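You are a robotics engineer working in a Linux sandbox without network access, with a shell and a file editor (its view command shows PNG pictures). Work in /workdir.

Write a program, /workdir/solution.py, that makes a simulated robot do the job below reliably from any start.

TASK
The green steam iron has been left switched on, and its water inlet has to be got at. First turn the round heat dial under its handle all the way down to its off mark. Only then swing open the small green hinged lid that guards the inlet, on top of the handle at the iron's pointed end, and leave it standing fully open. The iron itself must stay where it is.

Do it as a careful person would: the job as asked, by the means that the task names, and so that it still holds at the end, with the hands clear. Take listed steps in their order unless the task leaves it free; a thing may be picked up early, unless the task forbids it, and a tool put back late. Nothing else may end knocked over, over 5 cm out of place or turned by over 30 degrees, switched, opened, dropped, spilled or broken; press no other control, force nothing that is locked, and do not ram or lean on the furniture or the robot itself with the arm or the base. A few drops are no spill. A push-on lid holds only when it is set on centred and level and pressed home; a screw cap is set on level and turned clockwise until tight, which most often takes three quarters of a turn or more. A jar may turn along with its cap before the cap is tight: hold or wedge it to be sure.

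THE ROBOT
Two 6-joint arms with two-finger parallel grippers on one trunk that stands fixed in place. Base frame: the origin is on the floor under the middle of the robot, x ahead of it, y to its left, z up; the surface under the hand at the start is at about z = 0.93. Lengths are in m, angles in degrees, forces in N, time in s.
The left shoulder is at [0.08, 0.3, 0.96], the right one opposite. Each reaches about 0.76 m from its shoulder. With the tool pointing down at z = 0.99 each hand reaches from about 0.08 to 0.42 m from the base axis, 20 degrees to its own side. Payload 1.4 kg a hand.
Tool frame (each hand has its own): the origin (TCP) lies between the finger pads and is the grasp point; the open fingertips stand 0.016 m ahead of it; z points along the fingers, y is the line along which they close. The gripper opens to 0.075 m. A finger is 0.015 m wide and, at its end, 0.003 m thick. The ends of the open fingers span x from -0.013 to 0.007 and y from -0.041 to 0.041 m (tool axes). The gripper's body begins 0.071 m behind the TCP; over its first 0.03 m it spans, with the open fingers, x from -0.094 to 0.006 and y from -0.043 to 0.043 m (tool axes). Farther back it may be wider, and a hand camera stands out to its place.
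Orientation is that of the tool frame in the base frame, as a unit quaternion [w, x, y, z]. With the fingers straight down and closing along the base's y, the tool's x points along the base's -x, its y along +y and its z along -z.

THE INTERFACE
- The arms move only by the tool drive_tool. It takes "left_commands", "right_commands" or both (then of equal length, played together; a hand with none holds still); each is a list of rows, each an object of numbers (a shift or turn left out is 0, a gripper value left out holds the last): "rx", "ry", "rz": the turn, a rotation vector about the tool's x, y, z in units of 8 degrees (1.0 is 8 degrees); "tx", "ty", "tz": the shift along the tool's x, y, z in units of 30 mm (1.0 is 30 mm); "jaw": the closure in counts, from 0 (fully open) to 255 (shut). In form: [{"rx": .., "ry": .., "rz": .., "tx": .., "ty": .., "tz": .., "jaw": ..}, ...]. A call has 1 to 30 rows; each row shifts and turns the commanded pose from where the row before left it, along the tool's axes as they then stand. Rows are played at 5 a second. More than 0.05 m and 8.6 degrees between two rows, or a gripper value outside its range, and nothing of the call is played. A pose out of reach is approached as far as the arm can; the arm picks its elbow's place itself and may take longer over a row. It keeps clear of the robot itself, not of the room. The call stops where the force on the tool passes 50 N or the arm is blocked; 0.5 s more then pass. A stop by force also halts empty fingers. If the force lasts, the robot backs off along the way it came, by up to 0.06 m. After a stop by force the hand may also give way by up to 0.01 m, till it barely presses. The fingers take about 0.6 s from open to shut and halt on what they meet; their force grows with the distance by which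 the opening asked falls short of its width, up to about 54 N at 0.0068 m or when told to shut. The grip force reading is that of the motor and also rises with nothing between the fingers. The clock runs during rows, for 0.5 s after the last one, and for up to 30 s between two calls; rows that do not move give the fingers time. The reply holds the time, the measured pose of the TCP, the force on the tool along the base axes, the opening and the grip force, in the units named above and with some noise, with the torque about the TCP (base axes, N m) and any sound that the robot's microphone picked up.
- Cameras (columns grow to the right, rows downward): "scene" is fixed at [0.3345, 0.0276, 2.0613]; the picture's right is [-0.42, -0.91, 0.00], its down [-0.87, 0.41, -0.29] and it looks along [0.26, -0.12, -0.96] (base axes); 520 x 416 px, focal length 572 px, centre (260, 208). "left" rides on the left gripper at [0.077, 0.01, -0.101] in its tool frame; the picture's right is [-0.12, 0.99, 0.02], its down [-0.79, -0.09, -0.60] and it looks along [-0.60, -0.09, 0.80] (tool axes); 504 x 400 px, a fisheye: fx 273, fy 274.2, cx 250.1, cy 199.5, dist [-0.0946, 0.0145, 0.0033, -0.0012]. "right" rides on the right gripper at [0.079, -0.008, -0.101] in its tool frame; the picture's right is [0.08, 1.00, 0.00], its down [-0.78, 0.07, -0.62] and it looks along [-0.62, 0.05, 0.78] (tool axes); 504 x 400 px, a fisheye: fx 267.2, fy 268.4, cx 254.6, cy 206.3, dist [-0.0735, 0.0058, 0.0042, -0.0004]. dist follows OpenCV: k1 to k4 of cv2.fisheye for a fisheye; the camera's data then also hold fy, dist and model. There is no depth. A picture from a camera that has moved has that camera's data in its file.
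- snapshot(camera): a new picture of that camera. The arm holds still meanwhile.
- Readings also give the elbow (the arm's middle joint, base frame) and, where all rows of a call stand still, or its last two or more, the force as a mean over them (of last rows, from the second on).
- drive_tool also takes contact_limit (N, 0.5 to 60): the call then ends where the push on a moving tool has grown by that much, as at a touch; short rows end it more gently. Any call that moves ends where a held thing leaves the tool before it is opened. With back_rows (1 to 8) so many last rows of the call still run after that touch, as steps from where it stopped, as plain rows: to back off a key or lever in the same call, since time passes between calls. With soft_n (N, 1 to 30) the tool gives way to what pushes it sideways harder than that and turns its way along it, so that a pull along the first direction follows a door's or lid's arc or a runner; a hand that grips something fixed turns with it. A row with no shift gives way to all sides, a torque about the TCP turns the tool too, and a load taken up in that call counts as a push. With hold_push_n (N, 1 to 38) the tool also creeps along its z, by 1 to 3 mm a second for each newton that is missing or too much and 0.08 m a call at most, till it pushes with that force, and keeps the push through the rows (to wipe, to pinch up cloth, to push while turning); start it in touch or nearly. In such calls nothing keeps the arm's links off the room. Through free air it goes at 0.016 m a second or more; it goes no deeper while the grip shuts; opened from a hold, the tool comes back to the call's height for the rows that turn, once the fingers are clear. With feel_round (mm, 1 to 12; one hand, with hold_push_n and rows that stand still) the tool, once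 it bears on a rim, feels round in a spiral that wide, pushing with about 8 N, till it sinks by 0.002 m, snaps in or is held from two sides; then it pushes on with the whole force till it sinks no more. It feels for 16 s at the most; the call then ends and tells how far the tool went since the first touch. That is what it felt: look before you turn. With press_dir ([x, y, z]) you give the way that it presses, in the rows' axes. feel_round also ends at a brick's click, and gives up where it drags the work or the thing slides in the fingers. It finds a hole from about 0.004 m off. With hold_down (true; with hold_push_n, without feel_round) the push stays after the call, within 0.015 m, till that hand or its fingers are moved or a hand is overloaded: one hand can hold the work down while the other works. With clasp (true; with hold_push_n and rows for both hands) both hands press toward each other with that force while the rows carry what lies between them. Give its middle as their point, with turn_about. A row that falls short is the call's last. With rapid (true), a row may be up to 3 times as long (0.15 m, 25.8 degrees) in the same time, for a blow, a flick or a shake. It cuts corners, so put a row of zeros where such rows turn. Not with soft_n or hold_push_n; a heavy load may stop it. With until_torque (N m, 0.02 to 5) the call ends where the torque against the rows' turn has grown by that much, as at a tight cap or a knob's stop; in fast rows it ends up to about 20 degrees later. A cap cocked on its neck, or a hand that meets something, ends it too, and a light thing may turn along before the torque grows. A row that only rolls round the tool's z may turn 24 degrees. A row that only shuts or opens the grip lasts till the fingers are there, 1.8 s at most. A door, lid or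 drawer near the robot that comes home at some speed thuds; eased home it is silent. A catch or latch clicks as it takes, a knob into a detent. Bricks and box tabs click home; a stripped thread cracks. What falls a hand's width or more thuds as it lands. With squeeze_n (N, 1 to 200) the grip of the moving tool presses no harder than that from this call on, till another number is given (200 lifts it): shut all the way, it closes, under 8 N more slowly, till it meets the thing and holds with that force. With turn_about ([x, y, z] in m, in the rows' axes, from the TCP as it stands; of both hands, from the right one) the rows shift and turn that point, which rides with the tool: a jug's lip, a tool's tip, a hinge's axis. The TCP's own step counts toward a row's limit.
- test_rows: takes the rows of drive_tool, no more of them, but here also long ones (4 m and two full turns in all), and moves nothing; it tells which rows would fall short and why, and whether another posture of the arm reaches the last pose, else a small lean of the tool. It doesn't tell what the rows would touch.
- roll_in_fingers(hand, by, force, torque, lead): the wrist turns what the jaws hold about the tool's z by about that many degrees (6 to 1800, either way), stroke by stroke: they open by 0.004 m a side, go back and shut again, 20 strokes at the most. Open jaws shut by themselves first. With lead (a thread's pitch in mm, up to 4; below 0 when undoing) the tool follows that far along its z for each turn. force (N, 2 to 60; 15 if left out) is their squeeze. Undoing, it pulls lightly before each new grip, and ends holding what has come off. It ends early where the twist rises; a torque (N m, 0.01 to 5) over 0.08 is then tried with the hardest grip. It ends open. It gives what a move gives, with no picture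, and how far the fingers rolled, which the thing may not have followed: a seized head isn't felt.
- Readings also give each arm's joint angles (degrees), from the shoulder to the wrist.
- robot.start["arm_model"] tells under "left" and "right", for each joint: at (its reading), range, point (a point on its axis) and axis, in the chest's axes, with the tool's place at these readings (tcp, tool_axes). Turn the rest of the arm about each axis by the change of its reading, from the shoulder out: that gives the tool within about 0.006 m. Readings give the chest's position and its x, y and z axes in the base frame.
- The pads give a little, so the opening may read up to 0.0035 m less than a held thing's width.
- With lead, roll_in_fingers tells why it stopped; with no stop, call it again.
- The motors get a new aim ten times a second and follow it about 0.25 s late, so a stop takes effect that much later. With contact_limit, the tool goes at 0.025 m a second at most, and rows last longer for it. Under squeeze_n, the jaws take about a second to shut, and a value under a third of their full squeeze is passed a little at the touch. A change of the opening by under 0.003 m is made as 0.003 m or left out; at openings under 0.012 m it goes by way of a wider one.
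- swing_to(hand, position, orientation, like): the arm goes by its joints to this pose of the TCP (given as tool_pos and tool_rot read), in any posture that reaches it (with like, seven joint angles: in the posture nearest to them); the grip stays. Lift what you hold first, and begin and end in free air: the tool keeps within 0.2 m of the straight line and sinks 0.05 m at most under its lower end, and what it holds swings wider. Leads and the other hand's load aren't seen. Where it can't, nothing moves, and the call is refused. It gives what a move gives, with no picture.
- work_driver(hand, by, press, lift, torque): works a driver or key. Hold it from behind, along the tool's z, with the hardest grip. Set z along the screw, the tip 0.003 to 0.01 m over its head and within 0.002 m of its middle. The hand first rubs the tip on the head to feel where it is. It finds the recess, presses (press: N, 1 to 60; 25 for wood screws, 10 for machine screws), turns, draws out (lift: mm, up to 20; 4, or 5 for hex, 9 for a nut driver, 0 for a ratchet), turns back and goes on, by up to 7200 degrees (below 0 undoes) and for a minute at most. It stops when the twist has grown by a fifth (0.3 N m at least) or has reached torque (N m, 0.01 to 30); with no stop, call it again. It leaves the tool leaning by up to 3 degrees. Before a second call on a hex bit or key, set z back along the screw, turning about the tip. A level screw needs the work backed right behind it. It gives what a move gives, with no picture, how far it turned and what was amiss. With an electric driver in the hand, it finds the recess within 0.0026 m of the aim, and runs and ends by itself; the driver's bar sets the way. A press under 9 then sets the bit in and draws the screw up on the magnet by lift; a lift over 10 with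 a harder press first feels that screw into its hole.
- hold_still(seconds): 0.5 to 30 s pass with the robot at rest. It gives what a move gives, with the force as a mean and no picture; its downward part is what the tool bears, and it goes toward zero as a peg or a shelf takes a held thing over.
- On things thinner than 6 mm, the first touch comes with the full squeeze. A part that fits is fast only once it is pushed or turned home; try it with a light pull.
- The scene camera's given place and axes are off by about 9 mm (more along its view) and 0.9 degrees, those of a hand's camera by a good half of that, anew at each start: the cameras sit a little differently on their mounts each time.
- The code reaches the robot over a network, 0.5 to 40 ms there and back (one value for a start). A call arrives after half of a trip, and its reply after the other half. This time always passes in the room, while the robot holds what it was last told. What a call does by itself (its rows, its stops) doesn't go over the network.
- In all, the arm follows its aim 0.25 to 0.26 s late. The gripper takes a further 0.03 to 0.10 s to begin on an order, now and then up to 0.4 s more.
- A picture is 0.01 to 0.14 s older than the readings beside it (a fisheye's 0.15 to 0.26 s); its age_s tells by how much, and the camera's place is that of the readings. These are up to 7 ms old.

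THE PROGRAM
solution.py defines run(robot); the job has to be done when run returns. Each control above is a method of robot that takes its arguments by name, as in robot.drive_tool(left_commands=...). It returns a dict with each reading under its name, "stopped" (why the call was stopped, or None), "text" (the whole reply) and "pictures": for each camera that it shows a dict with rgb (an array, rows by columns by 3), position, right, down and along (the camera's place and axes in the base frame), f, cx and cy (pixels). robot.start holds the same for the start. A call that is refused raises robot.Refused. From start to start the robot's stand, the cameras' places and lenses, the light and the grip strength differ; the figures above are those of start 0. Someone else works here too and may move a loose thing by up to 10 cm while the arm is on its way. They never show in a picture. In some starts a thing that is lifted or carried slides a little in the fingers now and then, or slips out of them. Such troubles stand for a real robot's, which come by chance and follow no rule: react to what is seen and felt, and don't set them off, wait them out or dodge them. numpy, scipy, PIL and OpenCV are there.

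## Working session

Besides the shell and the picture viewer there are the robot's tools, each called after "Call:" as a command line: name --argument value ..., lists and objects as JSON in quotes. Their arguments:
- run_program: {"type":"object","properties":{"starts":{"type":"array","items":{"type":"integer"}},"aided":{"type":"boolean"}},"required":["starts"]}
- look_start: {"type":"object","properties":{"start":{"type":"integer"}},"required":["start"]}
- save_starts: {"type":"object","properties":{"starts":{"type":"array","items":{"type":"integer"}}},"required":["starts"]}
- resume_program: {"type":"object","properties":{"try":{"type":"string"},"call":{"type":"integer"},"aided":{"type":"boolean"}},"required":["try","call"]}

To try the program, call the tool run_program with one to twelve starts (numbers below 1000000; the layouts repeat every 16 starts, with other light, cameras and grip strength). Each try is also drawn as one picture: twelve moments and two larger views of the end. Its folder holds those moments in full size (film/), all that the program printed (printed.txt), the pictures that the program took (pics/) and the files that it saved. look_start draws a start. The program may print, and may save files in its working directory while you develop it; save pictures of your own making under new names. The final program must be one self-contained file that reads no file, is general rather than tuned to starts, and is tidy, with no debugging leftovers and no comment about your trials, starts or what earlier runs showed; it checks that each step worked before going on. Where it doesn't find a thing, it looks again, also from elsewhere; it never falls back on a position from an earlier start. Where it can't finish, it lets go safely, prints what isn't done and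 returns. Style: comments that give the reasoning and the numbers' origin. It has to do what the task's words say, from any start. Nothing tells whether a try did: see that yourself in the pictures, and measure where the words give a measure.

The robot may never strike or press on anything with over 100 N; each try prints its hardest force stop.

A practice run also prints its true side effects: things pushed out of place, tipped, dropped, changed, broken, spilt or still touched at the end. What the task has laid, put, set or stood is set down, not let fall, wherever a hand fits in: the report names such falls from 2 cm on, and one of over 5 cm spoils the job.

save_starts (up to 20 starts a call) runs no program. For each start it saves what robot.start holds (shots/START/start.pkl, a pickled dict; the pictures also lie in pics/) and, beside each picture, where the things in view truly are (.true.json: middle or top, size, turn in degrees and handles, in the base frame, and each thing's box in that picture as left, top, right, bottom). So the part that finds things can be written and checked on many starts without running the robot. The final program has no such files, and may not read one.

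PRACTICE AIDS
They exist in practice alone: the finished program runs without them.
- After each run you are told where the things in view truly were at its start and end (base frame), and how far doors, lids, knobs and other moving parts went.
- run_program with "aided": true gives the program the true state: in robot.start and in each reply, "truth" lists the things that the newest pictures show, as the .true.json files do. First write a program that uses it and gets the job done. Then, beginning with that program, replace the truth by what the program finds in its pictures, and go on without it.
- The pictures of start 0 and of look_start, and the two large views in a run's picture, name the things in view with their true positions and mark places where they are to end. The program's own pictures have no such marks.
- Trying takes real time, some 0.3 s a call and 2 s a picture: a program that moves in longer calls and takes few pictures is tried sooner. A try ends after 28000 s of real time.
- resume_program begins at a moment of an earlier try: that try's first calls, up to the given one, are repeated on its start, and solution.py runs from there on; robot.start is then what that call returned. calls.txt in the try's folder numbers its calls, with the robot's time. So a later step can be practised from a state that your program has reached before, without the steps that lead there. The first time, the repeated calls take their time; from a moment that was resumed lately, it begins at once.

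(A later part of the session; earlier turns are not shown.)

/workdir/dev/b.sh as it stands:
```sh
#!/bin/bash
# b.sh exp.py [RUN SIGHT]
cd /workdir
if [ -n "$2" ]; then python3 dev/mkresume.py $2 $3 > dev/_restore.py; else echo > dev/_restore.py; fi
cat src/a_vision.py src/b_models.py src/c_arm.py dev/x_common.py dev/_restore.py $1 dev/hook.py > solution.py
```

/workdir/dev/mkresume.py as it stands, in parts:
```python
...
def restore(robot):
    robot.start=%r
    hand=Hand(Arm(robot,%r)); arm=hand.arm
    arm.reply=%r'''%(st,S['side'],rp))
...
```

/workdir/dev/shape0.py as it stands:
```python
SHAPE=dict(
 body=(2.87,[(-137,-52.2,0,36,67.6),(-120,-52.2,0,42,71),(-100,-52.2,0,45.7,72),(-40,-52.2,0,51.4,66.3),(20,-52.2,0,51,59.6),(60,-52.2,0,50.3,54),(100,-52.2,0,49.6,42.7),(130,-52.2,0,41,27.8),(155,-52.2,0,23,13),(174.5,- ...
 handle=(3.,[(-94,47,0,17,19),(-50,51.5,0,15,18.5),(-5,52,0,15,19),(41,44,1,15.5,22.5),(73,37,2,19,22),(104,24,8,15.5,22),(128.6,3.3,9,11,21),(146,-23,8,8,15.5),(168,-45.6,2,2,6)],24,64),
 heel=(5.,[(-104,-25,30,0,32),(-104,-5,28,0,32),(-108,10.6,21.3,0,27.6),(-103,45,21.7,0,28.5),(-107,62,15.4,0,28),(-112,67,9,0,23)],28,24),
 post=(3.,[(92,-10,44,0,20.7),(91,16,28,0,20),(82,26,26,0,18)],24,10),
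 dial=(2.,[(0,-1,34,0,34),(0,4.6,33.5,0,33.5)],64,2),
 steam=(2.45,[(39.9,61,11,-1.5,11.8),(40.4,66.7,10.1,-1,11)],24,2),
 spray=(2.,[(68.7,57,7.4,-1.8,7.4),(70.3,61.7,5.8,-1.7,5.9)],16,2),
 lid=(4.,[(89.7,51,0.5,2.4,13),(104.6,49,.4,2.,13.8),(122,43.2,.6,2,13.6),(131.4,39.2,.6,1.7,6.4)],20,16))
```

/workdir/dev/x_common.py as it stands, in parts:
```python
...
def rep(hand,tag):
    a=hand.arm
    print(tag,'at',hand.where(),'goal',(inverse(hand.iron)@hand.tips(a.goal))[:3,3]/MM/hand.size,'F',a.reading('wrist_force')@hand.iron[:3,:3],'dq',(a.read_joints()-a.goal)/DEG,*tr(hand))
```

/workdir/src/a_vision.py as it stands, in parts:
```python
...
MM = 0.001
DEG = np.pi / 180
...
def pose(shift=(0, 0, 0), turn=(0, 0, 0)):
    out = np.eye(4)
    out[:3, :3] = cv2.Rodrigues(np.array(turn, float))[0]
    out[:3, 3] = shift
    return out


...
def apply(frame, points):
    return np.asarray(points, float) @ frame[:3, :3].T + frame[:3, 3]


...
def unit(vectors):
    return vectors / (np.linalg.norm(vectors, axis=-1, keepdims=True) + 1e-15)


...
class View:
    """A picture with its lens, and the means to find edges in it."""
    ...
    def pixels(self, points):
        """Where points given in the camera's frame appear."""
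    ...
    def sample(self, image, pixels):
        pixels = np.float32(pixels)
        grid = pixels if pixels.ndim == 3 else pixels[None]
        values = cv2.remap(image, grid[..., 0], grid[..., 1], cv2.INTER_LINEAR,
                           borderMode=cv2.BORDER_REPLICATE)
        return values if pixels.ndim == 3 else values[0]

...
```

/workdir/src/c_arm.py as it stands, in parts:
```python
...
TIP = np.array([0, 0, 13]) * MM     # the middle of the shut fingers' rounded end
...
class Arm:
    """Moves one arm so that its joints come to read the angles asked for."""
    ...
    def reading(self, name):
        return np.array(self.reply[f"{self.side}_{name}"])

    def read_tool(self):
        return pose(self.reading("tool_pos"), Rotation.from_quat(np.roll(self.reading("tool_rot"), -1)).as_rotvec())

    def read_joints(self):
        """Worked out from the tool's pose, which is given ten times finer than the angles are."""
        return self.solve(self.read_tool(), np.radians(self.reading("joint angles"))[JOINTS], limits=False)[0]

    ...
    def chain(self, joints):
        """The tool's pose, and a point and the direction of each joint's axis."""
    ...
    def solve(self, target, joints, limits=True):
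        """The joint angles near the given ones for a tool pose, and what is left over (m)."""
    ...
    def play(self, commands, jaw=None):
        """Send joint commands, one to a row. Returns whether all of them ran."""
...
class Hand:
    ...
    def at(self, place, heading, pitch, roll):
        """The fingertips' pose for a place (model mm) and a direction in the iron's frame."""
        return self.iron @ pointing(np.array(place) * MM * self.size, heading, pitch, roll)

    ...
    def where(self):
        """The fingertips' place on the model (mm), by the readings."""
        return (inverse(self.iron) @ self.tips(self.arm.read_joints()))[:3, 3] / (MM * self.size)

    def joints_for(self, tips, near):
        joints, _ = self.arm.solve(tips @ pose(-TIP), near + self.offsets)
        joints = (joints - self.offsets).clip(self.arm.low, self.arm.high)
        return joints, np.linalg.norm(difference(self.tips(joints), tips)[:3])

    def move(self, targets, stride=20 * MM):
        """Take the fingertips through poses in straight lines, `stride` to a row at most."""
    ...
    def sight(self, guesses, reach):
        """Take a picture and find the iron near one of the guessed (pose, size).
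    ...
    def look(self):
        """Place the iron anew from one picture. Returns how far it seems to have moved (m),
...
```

Call:
resume_program --try "005_start12" --call 21 --aided true

```text
start 12: the program ran to its end; ended at 63 s after 28 calls; force stops 0; side effects: the hand isn't clear of iron dial; picture: runs/006_start12/film.png
truly, at the start (base frame, m): iron heat dial middle [0.66, 0.024, 0.904], turned to 90.0 degrees (shut 0.0, open 270.0); iron filler lid middle [0.661, -0.076, 0.946], turned to 15.0 degrees (shut 0.0, open 85.0); mobile phone middle [0.452, 0.593, 0.849], turned -31.0 degrees; steam iron middle [0.66, 0.007, 0.905], turned -90.0 degrees; iron spray button middle [0.661, -0.039, 0.957], slid to -0.0 (shut 0.0, open 0.004); iron steam button middle [0.661, -0.012, 0.962], slid to -0.0 (shut 0.0, open 0.004); flap pocket middle [0.812, -0.327, 0.849], its own corners [[0.712, -0.164, 0.846], [0.622, -0.304, 0.846], [0.874, -0.481, 0.848], [0.978, -0.319, 0.849]], 100% lying open; iron cord middle [0.828, 0.341, 0.858]; lining piece middle [0.821, 0.415, 0.846], its own corners [[0.667, 0.522, 0.846], [0.688, 0.294, 0.845], [0.964, 0.317, 0.848], [0.945, 0.54, 0.845]], 96% lying open
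truly, at the end (base frame, m): iron heat dial middle [0.66, 0.024, 0.904], turned to 89.0 degrees (shut 0.0, open 270.0); iron filler lid middle [0.661, -0.076, 0.946], turned to 14.9 degrees (shut 0.0, open 85.0); steam iron middle [0.66, 0.007, 0.905], turned -90.0 degrees; iron steam button middle [0.661, -0.012, 0.962], slid to -0.0 (shut 0.0, open 0.004); iron spray button middle [0.661, -0.039, 0.957], slid to -0.0 (shut 0.0, open 0.004); iron cord middle [0.828, 0.341, 0.858]; flap pocket middle [0.812, -0.327, 0.849], its own corners [[0.712, -0.164, 0.846], [0.622, -0.304, 0.846], [0.874, -0.481, 0.848], [0.978, -0.319, 0.849]], 100% lying open; lining piece middle [0.821, 0.415, 0.846], its own corners [[0.667, 0.522, 0.846], [0.688, 0.294, 0.845], [0.964, 0.317, 0.848], [0.945, 0.54, 0.845]], 96% lying open; batik panel middle [0.86, -0.334, 0.846], its own corners [[0.705, -0.199, 0.846], [0.689, -0.461, 0.846], [1.022, -0.466, 0.846], [1.034, -0.211, 0.846]], 100% lying open
truly, parts that move: iron heat dial turns from 0 (shut) to 270 (open) degrees: 90 at the start, 89 to 90.2 on the way, 89 at the end; iron filler lid turns from 0 (shut) to 85 (open) degrees: 15 at the start, 14.9 to 15 on the way, 14.9 at the end; iron spray button slides from 0 (shut) to 4 (open) mm: -0 at the start, -0 to -0 on the way, -0 at the end; iron steam button slides from 0 (shut) to 4 (open) mm: -0 at the start, -0 to -0 on the way, -0 at the end; handwheel turns from 0 (shut) to 360 (open) degrees: 0 at the start, 0 to 0 on the way, 0 at the end
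.  -0.4  0.3] 89.9 14.9 [0.66, 0.007, 0.905] -90.0
  sight 3 call 30 share 0.73 tip by eye [  3.  -27.6   6.8]
up at [ -1.7 -29.   13.6] goal [ -4.9 -27.6  17. ] F [ 0.3 -0.4 -3.2] dq [ 0.2  0.4 -0.1 -0.2 -0.4  0.2] 89.9 14.9 [0.66, 0.007, 0.905] -90.0
hover at [ 19.7 -20.3  16.2] goal [ 19.8 -19.8  17. ] F [-1.6 -2.1 -0.3] dq [-0.   0.   0.1 -0.  -0.1  0.1] 89.9 14.9 [0.66, 0.007, 0.905] -90.0
touch at [ 19.9 -20.5   4.9] goal [ 19.8 -19.8   4. ] F [-0.2  0.5  2.4] dq [ 0.  -0.2  0.1  0.2 -0.1  0.1] 89.9 14.9 [0.66, 0.007, 0.905] -90.0
down at [ 22.4 -16.9   4. ] goal [ 19.8 -19.8 -16. ] F [-0.8 -0.1  2.7] dq [ 0.1 -1.   0.  -1.6 -0.1  0.3] 90.2 14.9 [0.66, 0.007, 0.905] -90.0
  sight 4 call 35 share 0.71 tip by eye [ 21.2 -15.7   6.8]
arc at [ 15.8 -21.4   4.8] goal [ 11.8 -25.4 -16. ] F [ 3.3  3.8 -0.7] dq [ 0.1 -0.6  0.  -2.8 -0.1  0.3] 89.8 14.9 [0.66, 0.007, 0.905] -90.0
arc at [  8.8 -24.6   4.7] goal [  2.4 -27.9 -16. ] F [ 2.6  4.1 -0.5] dq [ 0.3 -0.5 -0.  -3.  -0.2  0.4] 89.5 14.9 [0.66, 0.007, 0.905] -90.0
arc at [  2.8 -25.5   4.6] goal [ -7.2 -27.1 -16. ] F [ 2.8  4.2 -0.5] dq [ 0.5 -0.4 -0.2 -2.8 -0.8  0.3] 89.3 14.9 [0.66, 0.007, 0.905] -90.0
  sight 5 call 39 share 0.77 tip by eye [  6.4 -26.5   6.8]
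up at [ -1.4 -31.2  15.7] goal [ -4.9 -27.6  17. ] F [-0.3 -0.2 -2.7] dq [ 0.3 -0.1  0.4 -0.2 -0.4  0.3] 89.3 14.9 [0.66, 0.007, 0.905] -90.0
hover at [ 19.2 -21.4  18.3] goal [ 19.8 -19.8  17. ] F [-2.3 -4.9  1.5] dq [-0.1 -0.4  0.3  0.2 -0.3 -0.3] 89.3 14.9 [0.66, 0.007, 0.905] -90.0
touch at [ 19.7 -21.5   5.1] goal [ 19.8 -19.8   4. ] F [-0.2  1.2  2. ] dq [ 0.  -0.4  0.2  0.3 -0.2 -0.2] 89.3 14.9 [0.66, 0.007, 0.905] -90.0
down at [ 23.2 -15.4   3.3] goal [ 19.8 -19.8 -26. ] F [-1.3 -1.9  4.8] dq [ 0.  -1.5  0.1 -2.5 -0.3  0.1] 89.8 14.9 [0.66, 0.007, 0.905] -90.0
  sight 6 call 44 share 0.74 tip by eye [ 21.8 -14.2   7. ]
arc at [ 17.7 -18.6   4.7] goal [ 11.8 -25.4 -26. ] F [ 3.5  5.2 -0.1] dq [ 0.2 -0.8 -0.2 -3.9  0.   0.2] 89.8 14.9 [0.66, 0.007, 0.905] -90.0
arc at [  9.1 -22.5   4.3] goal [  2.4 -27.9 -26. ] F [3.  3.9 0.2] dq [ 0.2 -1.  -0.2 -3.4 -0.2  0.4] 89.1 14.9 [0.66, 0.007, 0.905] -90.0
arc at [  5.  -23.9   3.9] goal [ -7.2 -27.1 -26. ] F [ 2.   2.8 -0.2] dq [ 0.6 -0.8 -0.3 -3.8 -0.7  0.5] 89.0 14.9 [0.66, 0.007, 0.905] -90.0
  sight 7 call 48 share 0.76 tip by eye [  8.8 -24.8   6.7]
up at [ -0.7 -31.2  13.9] goal [ -4.9 -27.6  17. ] F [-1.2 -3.2 -1.9] dq [ 0.4  0.1  0.4 -0.4 -0.1  0.1] 89.0 14.9 [0.66, 0.007, 0.905] -90.0
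```

```bash
cd /workdir && cat > dev/stiff.py <<'E'
import pickle,sys,numpy as np
src=''.join(open('src/'+f).read() for f in('a_vision.py','b_models.py','c_arm.py')); exec(src)
np.set_printoptions(suppress=True,precision=2,linewidth=200)
class R: pass
def gather(logs,side,skip=None):
    r=R(); r.start=logs[0][0]['start']; a=Arm(r,side); cmd=a.read_tool(); qc=a.read_joints(); D=[]
    for L,lim in logs:
        n=0
        for name,k,out in L['log']:
            if name=='sight': continue
            n+=1
            if lim and n>lim: break
            if name!='drive_tool': continue
            for row in k[side+'_commands']:
                cmd=cmd@pose([row.get(x,0)*.03 for x in('tx','ty','tz')],[row.get(x,0)*8*DEG for x in('rx','ry','rz')])
            a.reply=out; q=a.read_joints(); qc,_=a.solve(cmd,q,False)
            t,p,ax=a.chain(q); J=np.vstack([np.cross(ax,t[:3,3]-p).T,ax.T])
            D.append(np.r_[q-qc,J.T@np.r_[a.reading('wrist_force'),a.reading('moment')],q])
    return np.array(D),a
if __name__=='__main__':
    D,a=gather([(pickle.load(open('runs/005_start12/log.pkl','rb')),21),(pickle.load(open('runs/006_start12/log.pkl','rb')),0)],'left')
    for d in D: print(d[:6]/DEG,d[6:12])
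    for j in range(6):
        p=np.polyfit(D[:,j],D[:,6+j],1); print(j,p,np.std(np.polyval(p,D[:,j])-D[:,6+j]))
    print(D[-1,12:]/DEG); print(a.pivots,a.axes,a.rest_tool,a.low/DEG,a.high/DEG)
E
python3 dev/stiff.py
```

```text
[-0.03  0.34 -0.28  0.41  0.06 -0.03] [-0.29 -0.37 -0.86 -0.47  0.12 -0.  ]
[ 0.17 -1.09  1.39 -0.87  0.09 -0.26] [-0.5   0.55  1.46  0.99  0.16 -0.1 ]
[ 0.11 -1.05  1.3  -0.76 -0.09 -0.23] [-0.53  0.86  1.83  1.21  0.12 -0.09]
[ 0.14 -0.78  0.71 -0.08  0.12 -0.09] [-0.42  0.56  1.57  1.11  0.15 -0.06]
[ 0.22 -0.82  0.59  0.5   0.32  0.23] [ 0.24 -0.15  0.5   0.48 -0.06  0.02]
[ 0.17  0.74 -0.27 -0.32 -0.44 -0.56] [ 0.33  0.02 -1.17 -0.83 -0.12  0.12]
[-0.03 -0.89 -0.21  0.66  0.06 -0.28] [-0.72 -1.16 -0.89 -0.42  0.18  0.01]
[ 0.09 -0.99  1.27 -0.35 -0.17 -0.02] [-0.13 -0.    0.89  0.26 -0.1  -0.02]
[-0.06 -1.1   1.32 -1.03 -0.38 -0.1 ] [ 0.62 -0.8   0.62  0.07 -0.36 -0.02]
[-0.04 -1.04  0.89 -0.51 -0.28 -0.26] [-0.12 -0.88 -0.04 -0.14 -0.09 -0.03]
[ 0.02 -0.96  0.27 -0.02  0.19 -0.36] [-0.29 -1.06 -0.74 -0.35  0.07  0.06]
[-0.1   0.37  0.89 -0.09  0.2  -0.33] [-0.29 -0.52 -0.5  -0.15  0.13 -0.01]
[-0.07  0.37  0.65  0.1  -0.14 -0.19] [ 0.34  0.48  0.74  0.32 -0.13 -0.09]
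[ 0.11 -0.95  0.66 -0.55  0.03  0.44] [ 0.31 -0.44  0.59  0.11 -0.21  0.01]
[ 0.07 -1.06  0.04  0.5  -0.02  0.34] [ 0.23 -1.46 -0.87 -0.43 -0.1   0.11]
[ 0.11 -1.47 -0.2  -0.39  0.06  0.29] [-0.13 -2.24 -1.58 -0.82  0.01  0.16]
[ 0.43  0.19 -0.61 -0.99  0.37  0.46] [ 0.63  0.47 -0.67 -0.1   0.03  0.07]
[ 0.46  0.24 -0.64 -1.05  0.25  0.64] [ 0.34  0.68 -0.54  0.    0.14  0.04]
[ 0.51  0.24 -0.41 -1.43 -0.13  0.61] [ 0.6  -0.14 -1.01 -0.37  0.04  0.1 ]
[ 0.08  1.05  0.44 -0.74 -0.5   0.22] [ 0.27  1.84  1.36  0.67 -0.04 -0.07]
[-0.17 -0.61  0.6  -0.54 -0.34 -0.19] [-0.23  0.2   0.65  0.23 -0.05 -0.08]
[-0.14 -0.81 -0.43  0.75 -0.31 -0.18] [-0.23 -1.35 -0.99 -0.44  0.02  0.07]
[-0.09 -1.65 -0.46 -1.07 -0.28 -0.04] [-0.34 -1.6  -1.02 -0.54 -0.01  0.08]
[ 0.26 -0.02 -0.47 -2.27  0.1   0.5 ] [ 0.66  0.26 -0.78 -0.16  0.05  0.1 ]
[ 0.43  0.1  -0.54 -2.43 -0.02  0.7 ] [ 0.23  0.1  -0.92 -0.24  0.15  0.07]
[ 0.62  0.19 -0.71 -2.32 -0.54  0.67] [ 0.35  0.05 -1.   -0.29  0.11  0.1 ]
[ 0.16  0.56  0.87 -0.72 -0.54  0.35] [-0.09  1.56  1.17  0.57  0.02 -0.05]
[-0.24 -1.    0.79 -0.38 -0.57 -0.6 ] [ 0.16 -0.91  0.42 -0.02 -0.25 -0.04]
[-0.15 -1.01 -0.26  0.85 -0.37 -0.53] [-0.42 -1.16 -1.   -0.44  0.1   0.03]
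[-0.15 -2.11 -0.4  -1.96 -0.48 -0.27] [-0.23 -2.87 -1.55 -0.95 -0.01  0.09]
[ 0.35 -0.23 -0.74 -3.35  0.27  0.42] [ 0.43 -0.07 -1.25 -0.27  0.13 -0.03]
[ 0.39 -0.41 -0.68 -2.89  0.03  0.69] [ 0.56 -0.29 -1.16 -0.34  0.02  0.07]
[ 0.75 -0.15 -0.81 -3.25 -0.48  0.78] [ 0.29 -0.11 -0.79 -0.27  0.07  0.09]
[ 0.31  0.74  0.89 -0.89 -0.19  0.15] [ 0.22  1.17  1.55  0.66 -0.17 -0.06]
0 [49.89 -0.07] 0.31691189018504934
1 [55.78  0.17] 0.671046118337918
2 [70.37 -0.37] 0.5499757551815824
3 [3.04 0.  ] 0.5276301822114493
4 [10.51  0.03] 0.11819031690433598
5 [3.7  0.01] 0.06570258747146733
[ 21.66  39.29 100.72 -31.08  86.62  87.75]
[[0.06 0.3  0.92]
 [0.08 0.3  0.96]
 [0.2  0.3  1.2 ]
 [0.44 0.3  1.13]
 [0.48 0.3  1.05]
 [0.44 0.3  1.02]] [[ 0.    0.   -1.  ]
 [ 0.01  1.    0.  ]
 [ 0.01  1.    0.  ]
 [ 0.01  1.    0.  ]
 [ 1.   -0.01  0.01]
 [-0.01  0.01  1.  ]] [[-1.    0.01  0.01  0.4 ]
 [ 0.01  1.   -0.01  0.3 ]
 [-0.01 -0.01 -1.    0.89]
 [ 0.    0.    0.    1.  ]] [-147.  -87.   20.  -87.    3. -117.] [172. 117. 174.  87. 177. 117.]
```

```bash
cd /workdir && cat > dev/x2.py <<'E'
KP=np.array([80,80,80,10,10,10.])
def run(robot):
    hand,hd=restore(robot); roll=-90; pitch=22; arm=hand.arm
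    hand.look()
    def P(a,r,z): return hand.at((r*np.cos(a*DEG),r*np.sin(a*DEG),z),hd,pitch,roll)
    st={'F':np.zeros(3)}
    def go(T,F,n):
        F=hand.iron[:3,:3]@np.array(F,float); q1,_=hand.joints_for(T,arm.goal); q0=arm.goal; C=[]
        for s in np.arange(1,n+1)/n:
            q=q0+s*(q1-q0); f=st['F']+s*(F-st['F']); t,p,ax=arm.chain(q)
            C.append(q+np.cross(ax,apply(t,TIP)-p)@f/KP)
        arm.goal=q1; st['F']=F; arm.lead*=0
        arm.play(C+C[-1:]*2)
    for N in (5,8,12):
        hand.move([P(-45,28,17)],8*MM)
        hand.move([P(-45,28,4)],3*MM); rep(hand,'touch')
        go(P(-45,28,4.5),(0,0,-N/2),4); rep(hand,'half')
        go(P(-45,28,4.5),(0,0,-N),4); rep(hand,'press %d'%N)
        hand.sight([(hand.iron,hand.size)],20)
        for a in (-65,-85,-105):
            go(P(a,28,4.5),(0,0,-N),4); rep(hand,'arc')
        for f in (1,2,3):
            go(P(a,28,4.5),(-f,0,-N),4); rep(hand,'pull %d'%f)
        hand.sight([(hand.iron,hand.size)],20)
        go(hand.at(hand.where(),hd,pitch,roll),(0,0,0),8); rep(hand,'relax')
        hand.move([hand.at(hand.where()+[0,0,13],hd,pitch,roll)],5*MM); rep(hand,'up')
E
dev/b.sh dev/x2.py runs/005_start12 6
```

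```text
resume at call 21
```

Call:
resume_program --try "005_start12" --call 21 --aided true

```text
start 12: the program ran to its end; ended at 91 s after 43 calls; force stops 0; side effects: the hand isn't clear of iron dial; picture: runs/007_start12/film.png
truly, at the start (base frame, m): iron heat dial middle [0.66, 0.024, 0.904], turned to 90.0 degrees (shut 0.0, open 270.0); iron filler lid middle [0.661, -0.076, 0.946], turned to 15.0 degrees (shut 0.0, open 85.0); mobile phone middle [0.452, 0.593, 0.849], turned -31.0 degrees; steam iron middle [0.66, 0.007, 0.905], turned -90.0 degrees; iron spray button middle [0.661, -0.039, 0.957], slid to -0.0 (shut 0.0, open 0.004); iron steam button middle [0.661, -0.012, 0.962], slid to -0.0 (shut 0.0, open 0.004); flap pocket middle [0.812, -0.327, 0.849], its own corners [[0.712, -0.164, 0.846], [0.622, -0.304, 0.846], [0.874, -0.481, 0.848], [0.978, -0.319, 0.849]], 100% lying open; iron cord middle [0.828, 0.341, 0.858]; lining piece middle [0.821, 0.415, 0.846], its own corners [[0.667, 0.522, 0.846], [0.688, 0.294, 0.845], [0.964, 0.317, 0.848], [0.945, 0.54, 0.845]], 96% lying open
truly, at the end (base frame, m): iron heat dial middle [0.66, 0.024, 0.904], turned to 78.3 degrees (shut 0.0, open 270.0); iron filler lid middle [0.661, -0.076, 0.945], turned to 14.7 degrees (shut 0.0, open 85.0); steam iron middle [0.66, 0.007, 0.905], turned -90.0 degrees; iron steam button middle [0.661, -0.012, 0.962], slid to -0.0 (shut 0.0, open 0.004); iron spray button middle [0.661, -0.039, 0.957], slid to -0.0 (shut 0.0, open 0.004); iron cord middle [0.828, 0.341, 0.858]; flap pocket middle [0.812, -0.327, 0.849], its own corners [[0.712, -0.164, 0.846], [0.622, -0.304, 0.846], [0.874, -0.481, 0.848], [0.978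, -0.319, 0.849]], 100% lying open; lining piece middle [0.821, 0.415, 0.846], its own corners [[0.667, 0.522, 0.846], [0.688, 0.294, 0.845], [0.964, 0.317, 0.848], [0.945, 0.54, 0.845]], 96% lying open
truly, parts that move: iron heat dial turns from 0 (shut) to 270 (open) degrees: 90 at the start, 78.3 to 90 on the way, 78.3 at the end; iron filler lid turns from 0 (shut) to 85 (open) degrees: 15 at the start, 14.7 to 15 on the way, 14.7 at the end; iron spray button slides from 0 (shut) to 4 (open) mm: -0 at the start, -0 to -0 on the way, -0 at the end; iron steam button slides from 0 (shut) to 4 (open) mm: -0 at the start, -0 to -0 on the way, -0 at the end
, 0.007, 0.905] -90.0
pull 1 at [ -8.  -27.2  -0.7] goal [ -7.2 -27.    4.5] F [1.2 0.8 7.2] dq [-0.1  0.4  0.  -0.1 -0.  -0. ] 80.7 14.8 [0.66, 0.007, 0.905] -90.0
pull 2 at [ -8.7 -27.1  -1.2] goal [ -7.2 -27.    4.5] F [ 1.3 -0.1  7. ] dq [-0.1  0.4  0.1  0.   0.1  0. ] 80.7 14.8 [0.66, 0.007, 0.905] -90.0
pull 3 at [-10.9 -25.9  -1.3] goal [ -7.2 -27.    4.5] F [1.9 1.9 6.4] dq [-0.2  0.4  0.1  0.1  0.5  0.1] 80.3 14.8 [0.66, 0.007, 0.905] -90.0
  sight 5 call 48 share 0.73 tip by eye [ -6.2 -26.1   6.9]
relax at [-10.2 -25.7   5.2] goal [-10.9 -25.9  -1.3] F [0.7 0.5 0.2] dq [ 0.  -0.5 -0.   0.1 -0.1  0.2] 80.1 14.8 [0.66, 0.007, 0.905] -90.0
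up at [ -9.6 -28.1  15.4] goal [-10.2 -25.7  18.2] F [ 0.1 -1.4 -2.9] dq [ 0.1  0.   0.5 -0.3 -0.2  0. ] 80.1 14.8 [0.66, 0.007, 0.905] -90.0
touch at [ 19.1 -20.8   5.2] goal [ 19.8 -19.8   4. ] F [0.6 2.4 2.1] dq [-0.  -0.3  0.3 -0.1 -0.1 -0.3] 80.2 14.8 [0.66, 0.007, 0.905] -90.0
half at [ 19.8 -22.7   1.2] goal [ 19.8 -19.8   4.5] F [-0.1  1.   5.7] dq [-0.  -0.1  0.3  0.3 -0.5 -0.1] 80.2 14.8 [0.66, 0.007, 0.905] -90.0
press 12 at [ 20.7 -24.9  -4.4] goal [ 19.8 -19.8   4.5] F [-0.5  0.3 10.7] dq [ 0.1  0.1  0.3  1.3 -0.4 -0.2] 80.2 14.8 [0.66, 0.007, 0.905] -90.0
  sight 6 call 55 share 0.72 tip by eye [ 19.2 -21.1   6.7]
arc at [ 15.4 -29.3  -4.5] goal [ 11.8 -25.4   4.5] F [ 2.   2.1 11.3] dq [ 0.3  0.6  0.1  0.2 -0.2 -0.1] 80.2 14.8 [0.66, 0.007, 0.905] -90.0
arc at [  6.3 -31.9  -4.4] goal [  2.4 -27.9   4.5] F [ 1.4  1.2 10.7] dq [ 0.4  0.5 -0.1  0.7 -0.1 -0.1] 80.2 14.8 [0.66, 0.007, 0.905] -90.0
arc at [ -2.3 -30.5  -4.3] goal [ -7.2 -27.    4.5] F [ 2.   1.5 10.5] dq [ 0.4  0.7 -0.3  0.7 -0.3 -0. ] 80.3 14.8 [0.66, 0.007, 0.905] -90.0
pull 1 at [ -8.  -28.7  -4.5] goal [ -7.2 -27.    4.5] F [ 0.5  0.3 10.6] dq [-0.   0.5 -0.1  0.9 -0.  -0.1] 80.3 14.8 [0.66, 0.007, 0.905] -90.0
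pull 2 at [-10.  -27.8  -4.2] goal [ -7.2 -27.    4.5] F [3.  2.2 9.9] dq [-0.1  0.5  0.1  0.4  0.2 -0.1] 79.8 14.8 [0.66, 0.007, 0.905] -90.0
pull 3 at [-11.3 -27.9  -4.8] goal [ -7.2 -27.    4.5] F [ 1.9  0.1 11.3] dq [-0.2  0.4  0.3  0.4  0.4 -0.1] 78.5 14.7 [0.66, 0.007, 0.905] -90.0
  sight 7 call 62 share 0.71 tip by eye [ -7.1 -26.7   6.8]
relax at [ -8.4 -26.8   4.6] goal [-11.3 -27.9  -4.8] F [0.1 1.  2.9] dq [ 0.1 -0.4 -0.1 -0.7 -0.2  0. ] 78.3 14.7 [0.66, 0.007, 0.905] -90.0
up at [ -8.3 -28.8  12.7] goal [ -8.4 -26.8  17.6] F [-0.1 -0.4 -2.7] dq [-0.   0.3  0.5 -0.8 -0.4 -0.1] 78.3 14.7 [0.66, 0.007, 0.905] -90.0
```

```bash
cd /workdir && cat $(ls -d runs/* | tail -1)/printed.txt | cut -c1-200
```

```text
  sight 1 call 22 share 0.74 tip by eye [ 15. -22.  20.]
  look step [ 2.6 -0.6  0.4] [-0.  -0.1  0.2]
touch at [ 19.3 -21.4   4.9] goal [ 19.8 -19.8   4. ] F [-1.1 -0.6  1.8] dq [-0.  -0.3  0.4 -0.1 -0.1 -0.1] 90.0 15.0 [0.66, 0.007, 0.905] -90.0
half at [ 20.5 -22.4   3.8] goal [ 19.8 -19.8   4.5] F [-0.4 -1.1  2.3] dq [ 0.1 -0.2  0.5 -0.1 -0.3 -0.2] 90.0 14.9 [0.66, 0.007, 0.905] -90.0
press 5 at [ 20.7 -23.1   2.1] goal [ 19.8 -19.8   4.5] F [1.  0.9 5.1] dq [ 0.1 -0.2  0.5  0.1 -0.1 -0.1] 90.0 14.9 [0.66, 0.007, 0.905] -90.0
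  sight 2 call 27 share 0.75 tip by eye [ 22.  -22.9   6.8]
arc at [ 15.8 -25.4   2.2] goal [ 11.8 -25.4   4.5] F [2.2 2.1 4.1] dq [ 0.3  0.5 -0.4 -0.1 -0.   0.1] 89.9 14.9 [0.66, 0.007, 0.905] -90.0
arc at [  7.6 -28.7   2.4] goal [  2.4 -27.9   4.5] F [2.7 4.9 3. ] dq [ 0.4  0.5 -0.5  0.2 -0.1  0.2] 89.9 14.9 [0.66, 0.007, 0.905] -90.0
arc at [  3.2 -30.8   2.1] goal [ -7.2 -27.    4.5] F [4.  4.2 3. ] dq [ 0.7  0.6 -0.3 -0.4 -0.6  0.1] 89.1 14.9 [0.66, 0.007, 0.905] -90.0
pull 1 at [  1.  -30.7   2.2] goal [ -7.2 -27.    4.5] F [2.4 0.9 3.5] dq [ 0.4  0.5 -0.3 -0.1 -1.1 -0.1] 89.0 14.9 [0.66, 0.007, 0.905] -90.0
pull 2 at [ -0.8 -30.4   1.8] goal [ -7.2 -27.    4.5] F [3.6 2.1 2.8] dq [ 0.4  0.4 -0.1 -0.1 -0.6  0. ] 88.8 14.9 [0.66, 0.007, 0.905] -90.0
pull 3 at [-11.3 -25.6   1.5] goal [ -7.2 -27.    4.5] F [2.  0.2 3. ] dq [-0.3  0.2  0.2 -0.2  0.1 -0.1] 80.6 14.9 [0.66, 0.007, 0.905] -90.0
  sight 3 call 34 share 0.74 tip by eye [ -6.5 -26.3   6.9]
relax at [ -9.1 -26.4   5.7] goal [-11.3 -25.6   1.5] F [-0.7  0.7 -0.2] dq [ 0.3 -0.4  0.1 -0.1  0.2  0. ] 80.6 14.9 [0.66, 0.007, 0.905] -90.0
up at [ -8.5 -28.5  15. ] goal [ -9.1 -26.4  18.7] F [-0.1  0.2 -3.1] dq [ 0.1  0.1  0.3 -0.  -0.1  0. ] 80.6 14.9 [0.66, 0.007, 0.905] -90.0
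touch at [ 19.8 -20.7   5.2] goal [ 19.8 -19.8   4. ] F [-0.5  0.1  1.9] dq [ 0.1 -0.3  0.1  0.4  0.1  0.2] 80.6 14.9 [0.66, 0.007, 0.905] -90.0
half at [ 20.4 -22.    2.8] goal [ 19.8 -19.8   4.5] F [-0.3  0.1  3.7] dq [ 0.  -0.1  0.3  0.2 -0.3  0.1] 80.6 14.9 [0.66, 0.007, 0.905] -90.0
press 8 at [ 20.5 -23.4  -0.2] goal [ 19.8 -19.8   4.5] F [1.5 1.3 7.4] dq [ 0.1 -0.   0.5  0.3 -0.3 -0. ] 80.7 14.9 [0.66, 0.007, 0.905] -90.0
  sight 4 call 41 share 0.72 tip by eye [ 20.2 -21.6   6.8]
arc at [ 15.4 -27.8  -0.5] goal [ 11.8 -25.4   4.5] F [1.7 2.2 6.5] dq [ 0.4  0.4 -0.   0.1  0.   0.1] 80.7 14.9 [0.66, 0.007, 0.905] -90.0
arc at [  6.6 -30.1  -0.4] goal [  2.4 -27.9   4.5] F [1.3 3.6 6.6] dq [ 0.4  0.4 -0.  -0.   0.2  0.2] 80.7 14.8 [0.66, 0.007, 0.905] -90.0
arc at [ -3.3 -28.4  -0. ] goal [ -7.2 -27.    4.5] F [1.8 2.6 6.5] dq [ 0.4  0.4 -0.3  0.5  0.3  0.2] 80.7 14.8 [0.66, 0.007, 0.905] -90.0
pull 1 at [ -8.  -27.2  -0.7] goal [ -7.2 -27.    4.5] F [1.2 0.8 7.2] dq [-0.1  0.4  0.  -0.1 -0.  -0. ] 80.7 14.8 [0.66, 0.007, 0.905] -90.0
pull 2 at [ -8.7 -27.1  -1.2] goal [ -7.2 -27.    4.5] F [ 1.3 -0.1  7. ] dq [-0.1  0.4  0.1  0.   0.1  0. ] 80.7 14.8 [0.66, 0.007, 0.905] -90.0
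pull 3 at [-10.9 -25.9  -1.3] goal [ -7.2 -27.    4.5] F [1.9 1.9 6.4] dq [-0.2  0.4  0.1  0.1  0.5  0.1] 80.3 14.8 [0.66, 0.007, 0.905] -90.0
  sight 5 call 48 share 0.73 tip by eye [ -6.2 -26.1   6.9]
relax at [-10.2 -25.7   5.2] goal [-10.9 -25.9  -1.3] F [0.7 0.5 0.2] dq [ 0.  -0.5 -0.   0.1 -0.1  0.2] 80.1 14.8 [0.66, 0.007, 0.905] -90.0
up at [ -9.6 -28.1  15.4] goal [-10.2 -25.7  18.2] F [ 0.1 -1.4 -2.9] dq [ 0.1  0.   0.5 -0.3 -0.2  0. ] 80.1 14.8 [0.66, 0.007, 0.905] -90.0
touch at [ 19.1 -20.8   5.2] goal [ 19.8 -19.8   4. ] F [0.6 2.4 2.1] dq [-0.  -0.3  0.3 -0.1 -0.1 -0.3] 80.2 14.8 [0.66, 0.007, 0.905] -90.0
half at [ 19.8 -22.7   1.2] goal [ 19.8 -19.8   4.5] F [-0.1  1.   5.7] dq [-0.  -0.1  0.3  0.3 -0.5 -0.1] 80.2 14.8 [0.66, 0.007, 0.905] -90.0
press 12 at [ 20.7 -24.9  -4.4] goal [ 19.8 -19.8   4.5] F [-0.5  0.3 10.7] dq [ 0.1  0.1  0.3  1.3 -0.4 -0.2] 80.2 14.8 [0.66, 0.007, 0.905] -90.0
  sight 6 call 55 share 0.72 tip by eye [ 19.2 -21.1   6.7]
arc at [ 15.4 -29.3  -4.5] goal [ 11.8 -25.4   4.5] F [ 2.   2.1 11.3] dq [ 0.3  0.6  0.1  0.2 -0.2 -0.1] 80.2 14.8 [0.66, 0.007, 0.905] -90.0
arc at [  6.3 -31.9  -4.4] goal [  2.4 -27.9   4.5] F [ 1.4  1.2 10.7] dq [ 0.4  0.5 -0.1  0.7 -0.1 -0.1] 80.2 14.8 [0.66, 0.007, 0.905] -90.0
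arc at [ -2.3 -30.5  -4.3] goal [ -7.2 -27.    4.5] F [ 2.   1.5 10.5] dq [ 0.4  0.7 -0.3  0.7 -0.3 -0. ] 80.3 14.8 [0.66, 0.007, 0.905] -90.0
pull 1 at [ -8.  -28.7  -4.5] goal [ -7.2 -27.    4.5] F [ 0.5  0.3 10.6] dq [-0.   0.5 -0.1  0.9 -0.  -0.1] 80.3 14.8 [0.66, 0.007, 0.905] -90.0
pull 2 at [-10.  -27.8  -4.2] goal [ -7.2 -27.    4.5] F [3.  2.2 9.9] dq [-0.1  0.5  0.1  0.4  0.2 -0.1] 79.8 14.8 [0.66, 0.007, 0.905] -90.0
pull 3 at [-11.3 -27.9  -4.8] goal [ -7.2 -27.    4.5] F [ 1.9  0.1 11.3] dq [-0.2  0.4  0.3  0.4  0.4 -0.1] 78.5 14.7 [0.66, 0.007, 0.905] -90.0
  sight 7 call 62 share 0.71 tip by eye [ -7.1 -26.7   6.8]
relax at [ -8.4 -26.8   4.6] goal [-11.3 -27.9  -4.8] F [0.1 1.  2.9] dq [ 0.1 -0.4 -0.1 -0.7 -0.2  0. ] 78.3 14.7 [0.66, 0.007, 0.905] -90.0
up at [ -8.3 -28.8  12.7] goal [ -8.4 -26.8  17.6] F [-0.1 -0.4 -2.7] dq [-0.   0.3  0.5 -0.8 -0.4 -0.1] 78.3 14.7 [0.66, 0.007, 0.905] -90.0
```

```bash
cd /workdir && cat dev/fitshape.py dev/warp.py | head -120
```

```text
import sys; sys.path.insert(0,'dev')
from warp import *
exec(open('dev/vis0.py').read()); exec(open('dev/shape0.py').read())
np.set_printoptions(suppress=True,precision=2,linewidth=150)
names=list(SHAPE); tone=np.array([0,1,0,0,1,2,0,0])
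x0=np.concatenate([np.r_[SHAPE[k][0],np.ravel(SHAPE[k][1])] for k in names]).astype(float)
sig=[]
for k in names:
    r=len(SHAPE[k][1]); s=np.full((r,5),3.)
    if k=='body': s[1:-1,0]=.001; s[:,2]=.001; s[:,1]=.001
    if k in('heel','post'): s[:-1,1]=.5; s[:,3]=.001
    if k=='dial': s[:,0]=.001; s[:,3]=.001; s[0,1]=.001
    if k in('steam','spray','lid'): s[:]=1
    sig.append(np.r_[.001 if k in('dial','spray') else .3,s.ravel()])
sig=np.concatenate(sig)
def unpack(x):
    i=0;out={}
    for k in names:
        r=len(SHAPE[k][1]); rows=x[i+1:i+1+5*r].reshape(r,5).copy()
        if k=='dial': rows[:,4]=rows[:,2]
        out[k]=(x[i],rows)+SHAPE[k][2:]; i+=1+5*r
    return out
def grids(x):
    out=[]
    for k,(pw,rows,ar,n) in unpack(x).items():
        g=loft(rows,pw,ar,n)
        if k=='body': cz=g[:,:,2].mean(1,keepdims=True); g[:,:,2]=np.maximum(g[:,:,2],cz)
        out.append(g)
    return out
def verts(x): return np.vstack([g.reshape(-1,3) for g in grids(x)])
G=np.array([cv2.cvtColor(c_.rgb,cv2.COLOR_RGB2GRAY) for c_ in C])
mask=(np.percentile(G,60,axis=0)>12).astype(np.uint8)
cv2.fillPoly(mask,[np.array([(216,209),(224,209),(234,243),(284,308),(287,328),(320,328),(325,400),(105,400),(108,343),(156,345),(160,303),(206,243)])],0)
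mask=cv2.erode(mask,np.ones((11,11)))
F=[feature(c_.rgb) for c_ in C]
Ri=np.column_stack([u,n,UP]); ti=c.copy(); x=x0.copy(); nc=len(C); dv=np.zeros((nc,6)); gz=np.r_[np.radians([0.05,-1.12,-.51]),.00084,.0035,0]
def pose(i,g,d):
    Rw=Ri@rotm(g[:3]); tw=ti+Ri@g[3:]
    R=C[i].R.T@Rw; t=C[i].R.T@(tw-C[i].p); Q=rotm(d[:3]); return Q@R,Q@t+d[3:]
for it,reach in enumerate([3,3,3,3,2.5,2.5,2.5,2,2,2]):
    sh=Shape(grids(x)); V=sh.V; free=np.where(sig>.01)[0]
    dV=np.array([(verts(x+.01*np.eye(len(x))[k])-V)/.01 for k in free])
    npar=len(free)+6+6*nc; H=np.zeros((npar,npar)); b=np.zeros(npar); allr=[];O=[]
    for i in range(nc):
        R,t=pose(i,gz,dv[i]); o=sh.outline(C[i],R,t,tone); k=mask[o['p'][:,1].astype(int),o['p'][:,0].astype(int)]>0
        o={a:v[k] for a,v in o.items() if a!='ids'}; off,w=find_edges(F[i],o['p'],o['n'],o['sign'],reach); o['off']=off;o['w']=w;O.append(o)
        L=o['P']@R.T+t; JL=np.stack([((C[i].pix(L+1e-6*np.eye(3)[k])-o['p'])*o['n']).sum(1)/1e-6 for k in range(3)],-1); JP=JL@R
        Js=np.einsum('nk,pnk->np',JP,(dV[:,o['e'][:,0]]+dV[:,o['e'][:,1]])/2)
        J=np.c_[Js,np.cross(o['P'],JP),JP,np.cross(L,JL),JL]; idx=np.r_[np.arange(len(free)+6),len(free)+6+6*i+np.arange(6)]
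        ww=w/(1+(off/(reach/4))**2)**2*np.where(o['part']==4,2,1)
        H[np.ix_(idx,idx)]+=J.T@(J*ww[:,None]); b[idx]+=J.T@(ww*off); allr+=list(np.abs(off[w>.5]))
    ps=np.r_[sig[free]*(.1 if it<1 else 1),[.03]*3,[.01]*3,np.tile([.001]*3+[.0003]*3,nc)]; cur=np.r_[(x-x0)[free],gz,dv.ravel()]
    d=np.linalg.solve(H+np.diag(1/ps**2),b-cur/ps**2)
    x[free]+=d[:len(free)]; gz+=d[len(free):len(free)+6]; dv+=d[len(free)+6:].reshape(-1,6)
    print(it,len(allr),np.percentile(allr,[50,80,90]),np.degrees(gz[:3]),gz[3:]*1e3)
out=unpack(x)
for k,v in out.items(): print(k,round(v[0],2),np.round(v[1],1).tolist())
pickle.dump((out,[pose(i,gz,dv[i]) for i in range(nc)]),open('dev/shape.pkl','wb'))
ims=[]
for i in (1,6,13,17,22,24):
    im=cv2.resize(C[i].rgb[:,:,::-1],None,fx=2,fy=2,interpolation=cv2.INTER_CUBIC); o=O[i]
    for p,f,w in zip(o['p'],o['off'],o['w']): cv2.circle(im,tuple(int(round(v)) for v in p*2+.5),1,(255,0,0) if w<.3 else (0,255,0) if abs(f)<.8 else (0,0,255),-1)
    m=(o['p'].min(0)+o['p'].max(0)); ims.append(cv2.rotate(cv2.getRectSubPix(im,(660,660),tuple(np.round(m)+.5)),cv2.ROTATE_180))
cv2.imwrite('m0.png',np.vstack([np.hstack(ims[:3]),np.hstack(ims[3:])]))
import sys; sys.path.insert(0,'dev')
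from lib0 import *
D=pickle.load(open('runs/004_start7/log.pkl','rb'))
S=[l for l in D['log'] if l['kind']=='snap' and l['cam']!='scene'][3:]
C=[Cam(l['rep']['pictures']['right']) for l in S]
poses=pickle.load(open('dev/sfm_p.pkl','rb'))
for c_,p in zip(C,poses): c_.p,c_.R=p[:2]
C[34].p,C[34].R=poses[34][2:]
c,u,sc,T=truth(D['start']); n=np.cross(UP,u); c=c+0.0075*u+0.001*UP
def warp(cam,O,e1,e2,xr,yr,k=4000):
    xs=np.arange(xr[0],xr[1],1/k); ys=np.arange(yr[1],yr[0],-1/k)
    W=O+xs[None,:,None]*e1+ys[:,None,None]*e2; uv=cam.proj(W).astype(np.float32)
    im=cv2.remap(cam.rgb[:,:,::-1],uv[...,0],uv[...,1],cv2.INTER_CUBIC); im=(255*(im/255.)**.8).astype(np.uint8)
    for a in np.arange(xr[0],xr[1],.01):
        for b in np.arange(yr[0],yr[1],.01):
            big=round(a*100)%5==0 and round(b*100)%5==0
            cv2.circle(im,(int((a-xr[0])*k),int((yr[1]-b)*k)),3 if big else 1,(0,0,255),-1)
    return im
if __name__=='__main__':
    import json
    ims=[warp(C[i],c+z*UP,u,n,(-.15,.18),(-.07,.05),3000) for i,z in ((24,.06),(41,.05),(42,.004),(23,.004))]
    for s,z in ((8,-.055),(16,.06)):
        d=pickle.load(open(f'shots/{s}/start.pkl','rb')); d['truth']=json.load(open(f'shots/{s}/pics/000_scene.true.json'))
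        c2,u2,sc,T=truth(d); ims.append(warp(Cam(d['pictures']['scene']),c2+z*UP,u2*sc,np.cross(UP,u2)*sc,(-.15,.18),(-.08,.09),3000))
    cv2.imwrite('m0.png',np.vstack([np.hstack(ims[i:i+2]) for i in range(0,6,2)]))
```

```bash
cd /workdir && cat > dev/load.py <<'E'
import pickle,sys,glob,json,time,numpy as np
exec(''.join(open(f).read() for f in sorted(glob.glob('/workdir/src/*.py'))))
np.set_printoptions(suppress=True,precision=2,linewidth=200)
def note(*a,**k): pass
def survey7():
    D=pickle.load(open('/workdir/runs/004_start7/log.pkl','rb'))
    S=[l for l in D['log'] if l['kind']=='snap' and l['cam']!='scene'][3:]
    _,P=pickle.load(open('/workdir/dev/shape.pkl','rb')); out=[]
    for l,(R,t) in zip(S,P):
        T=np.eye(4); T[:3,:3]=R; T[:3,3]=t; v=View(l['rep']['pictures']['right']); v.rgb=l['rep']['pictures']['right']['rgb']; out.append((v,T))
    return out
def bgr(v): return (cv2.cvtColor(v.lab,cv2.COLOR_Lab2BGR).clip(0,1)**0.75*255).astype(np.uint8)
def zoom(v,T,centre,half_mm,n=500):
    c=apply(T,np.array(centre)*MM); p=v.pixels(c); h=half_mm*MM/np.linalg.norm(c)*v.focal[0]; k=n/2/h
    up=unit(v.pixels(apply(T,(np.array(centre)+[0,1,3])*MM))-p); A=np.array([[-up[1],up[0]],[-up[0],-up[1]]])*k
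    M=np.c_[A,n/2-A@p]
    return cv2.warpAffine(bgr(v),M,(n,n),flags=cv2.INTER_CUBIC),lambda px:np.int32(np.round(px@A.T+M[:,2]))
def tile(ims,nc,name='m0.png'):
    ims=list(ims)
    while len(ims)%nc: ims.append(ims[0]*0)
    cv2.imwrite(name,np.vstack([np.hstack(ims[i:i+nc]) for i in range(0,len(ims),nc)]))
E
cat > dev/rib1.py <<'E'
exec(open('dev/load.py').read())
V=survey7(); ims=[]
for i in (17,16,24,41,40,39,9,25):
    v,T=V[i]; g=np.arange(-40,40,.16); X,Y=np.meshgrid(g,-g)
    im=v.sample(bgr(v),v.pixels(apply(T,np.stack([X,Y,X*0+8],-1)*MM)))
    for r in (10,20,30): cv2.circle(im,(250,250),int(r/.16),(0,0,255),1)
    for a in range(0,360,10): cv2.circle(im,(int(250+37/.16*np.cos(a*DEG)),int(250-37/.16*np.sin(a*DEG))),3 if a%30==0 else 1,(0,0,255),-1)
    cv2.putText(im,str(i),(5,20),0,.6,(0,255,255),2); ims.append(im)
tile(ims,4)
E
python3 dev/rib1.py
```

```text
(no output)
```

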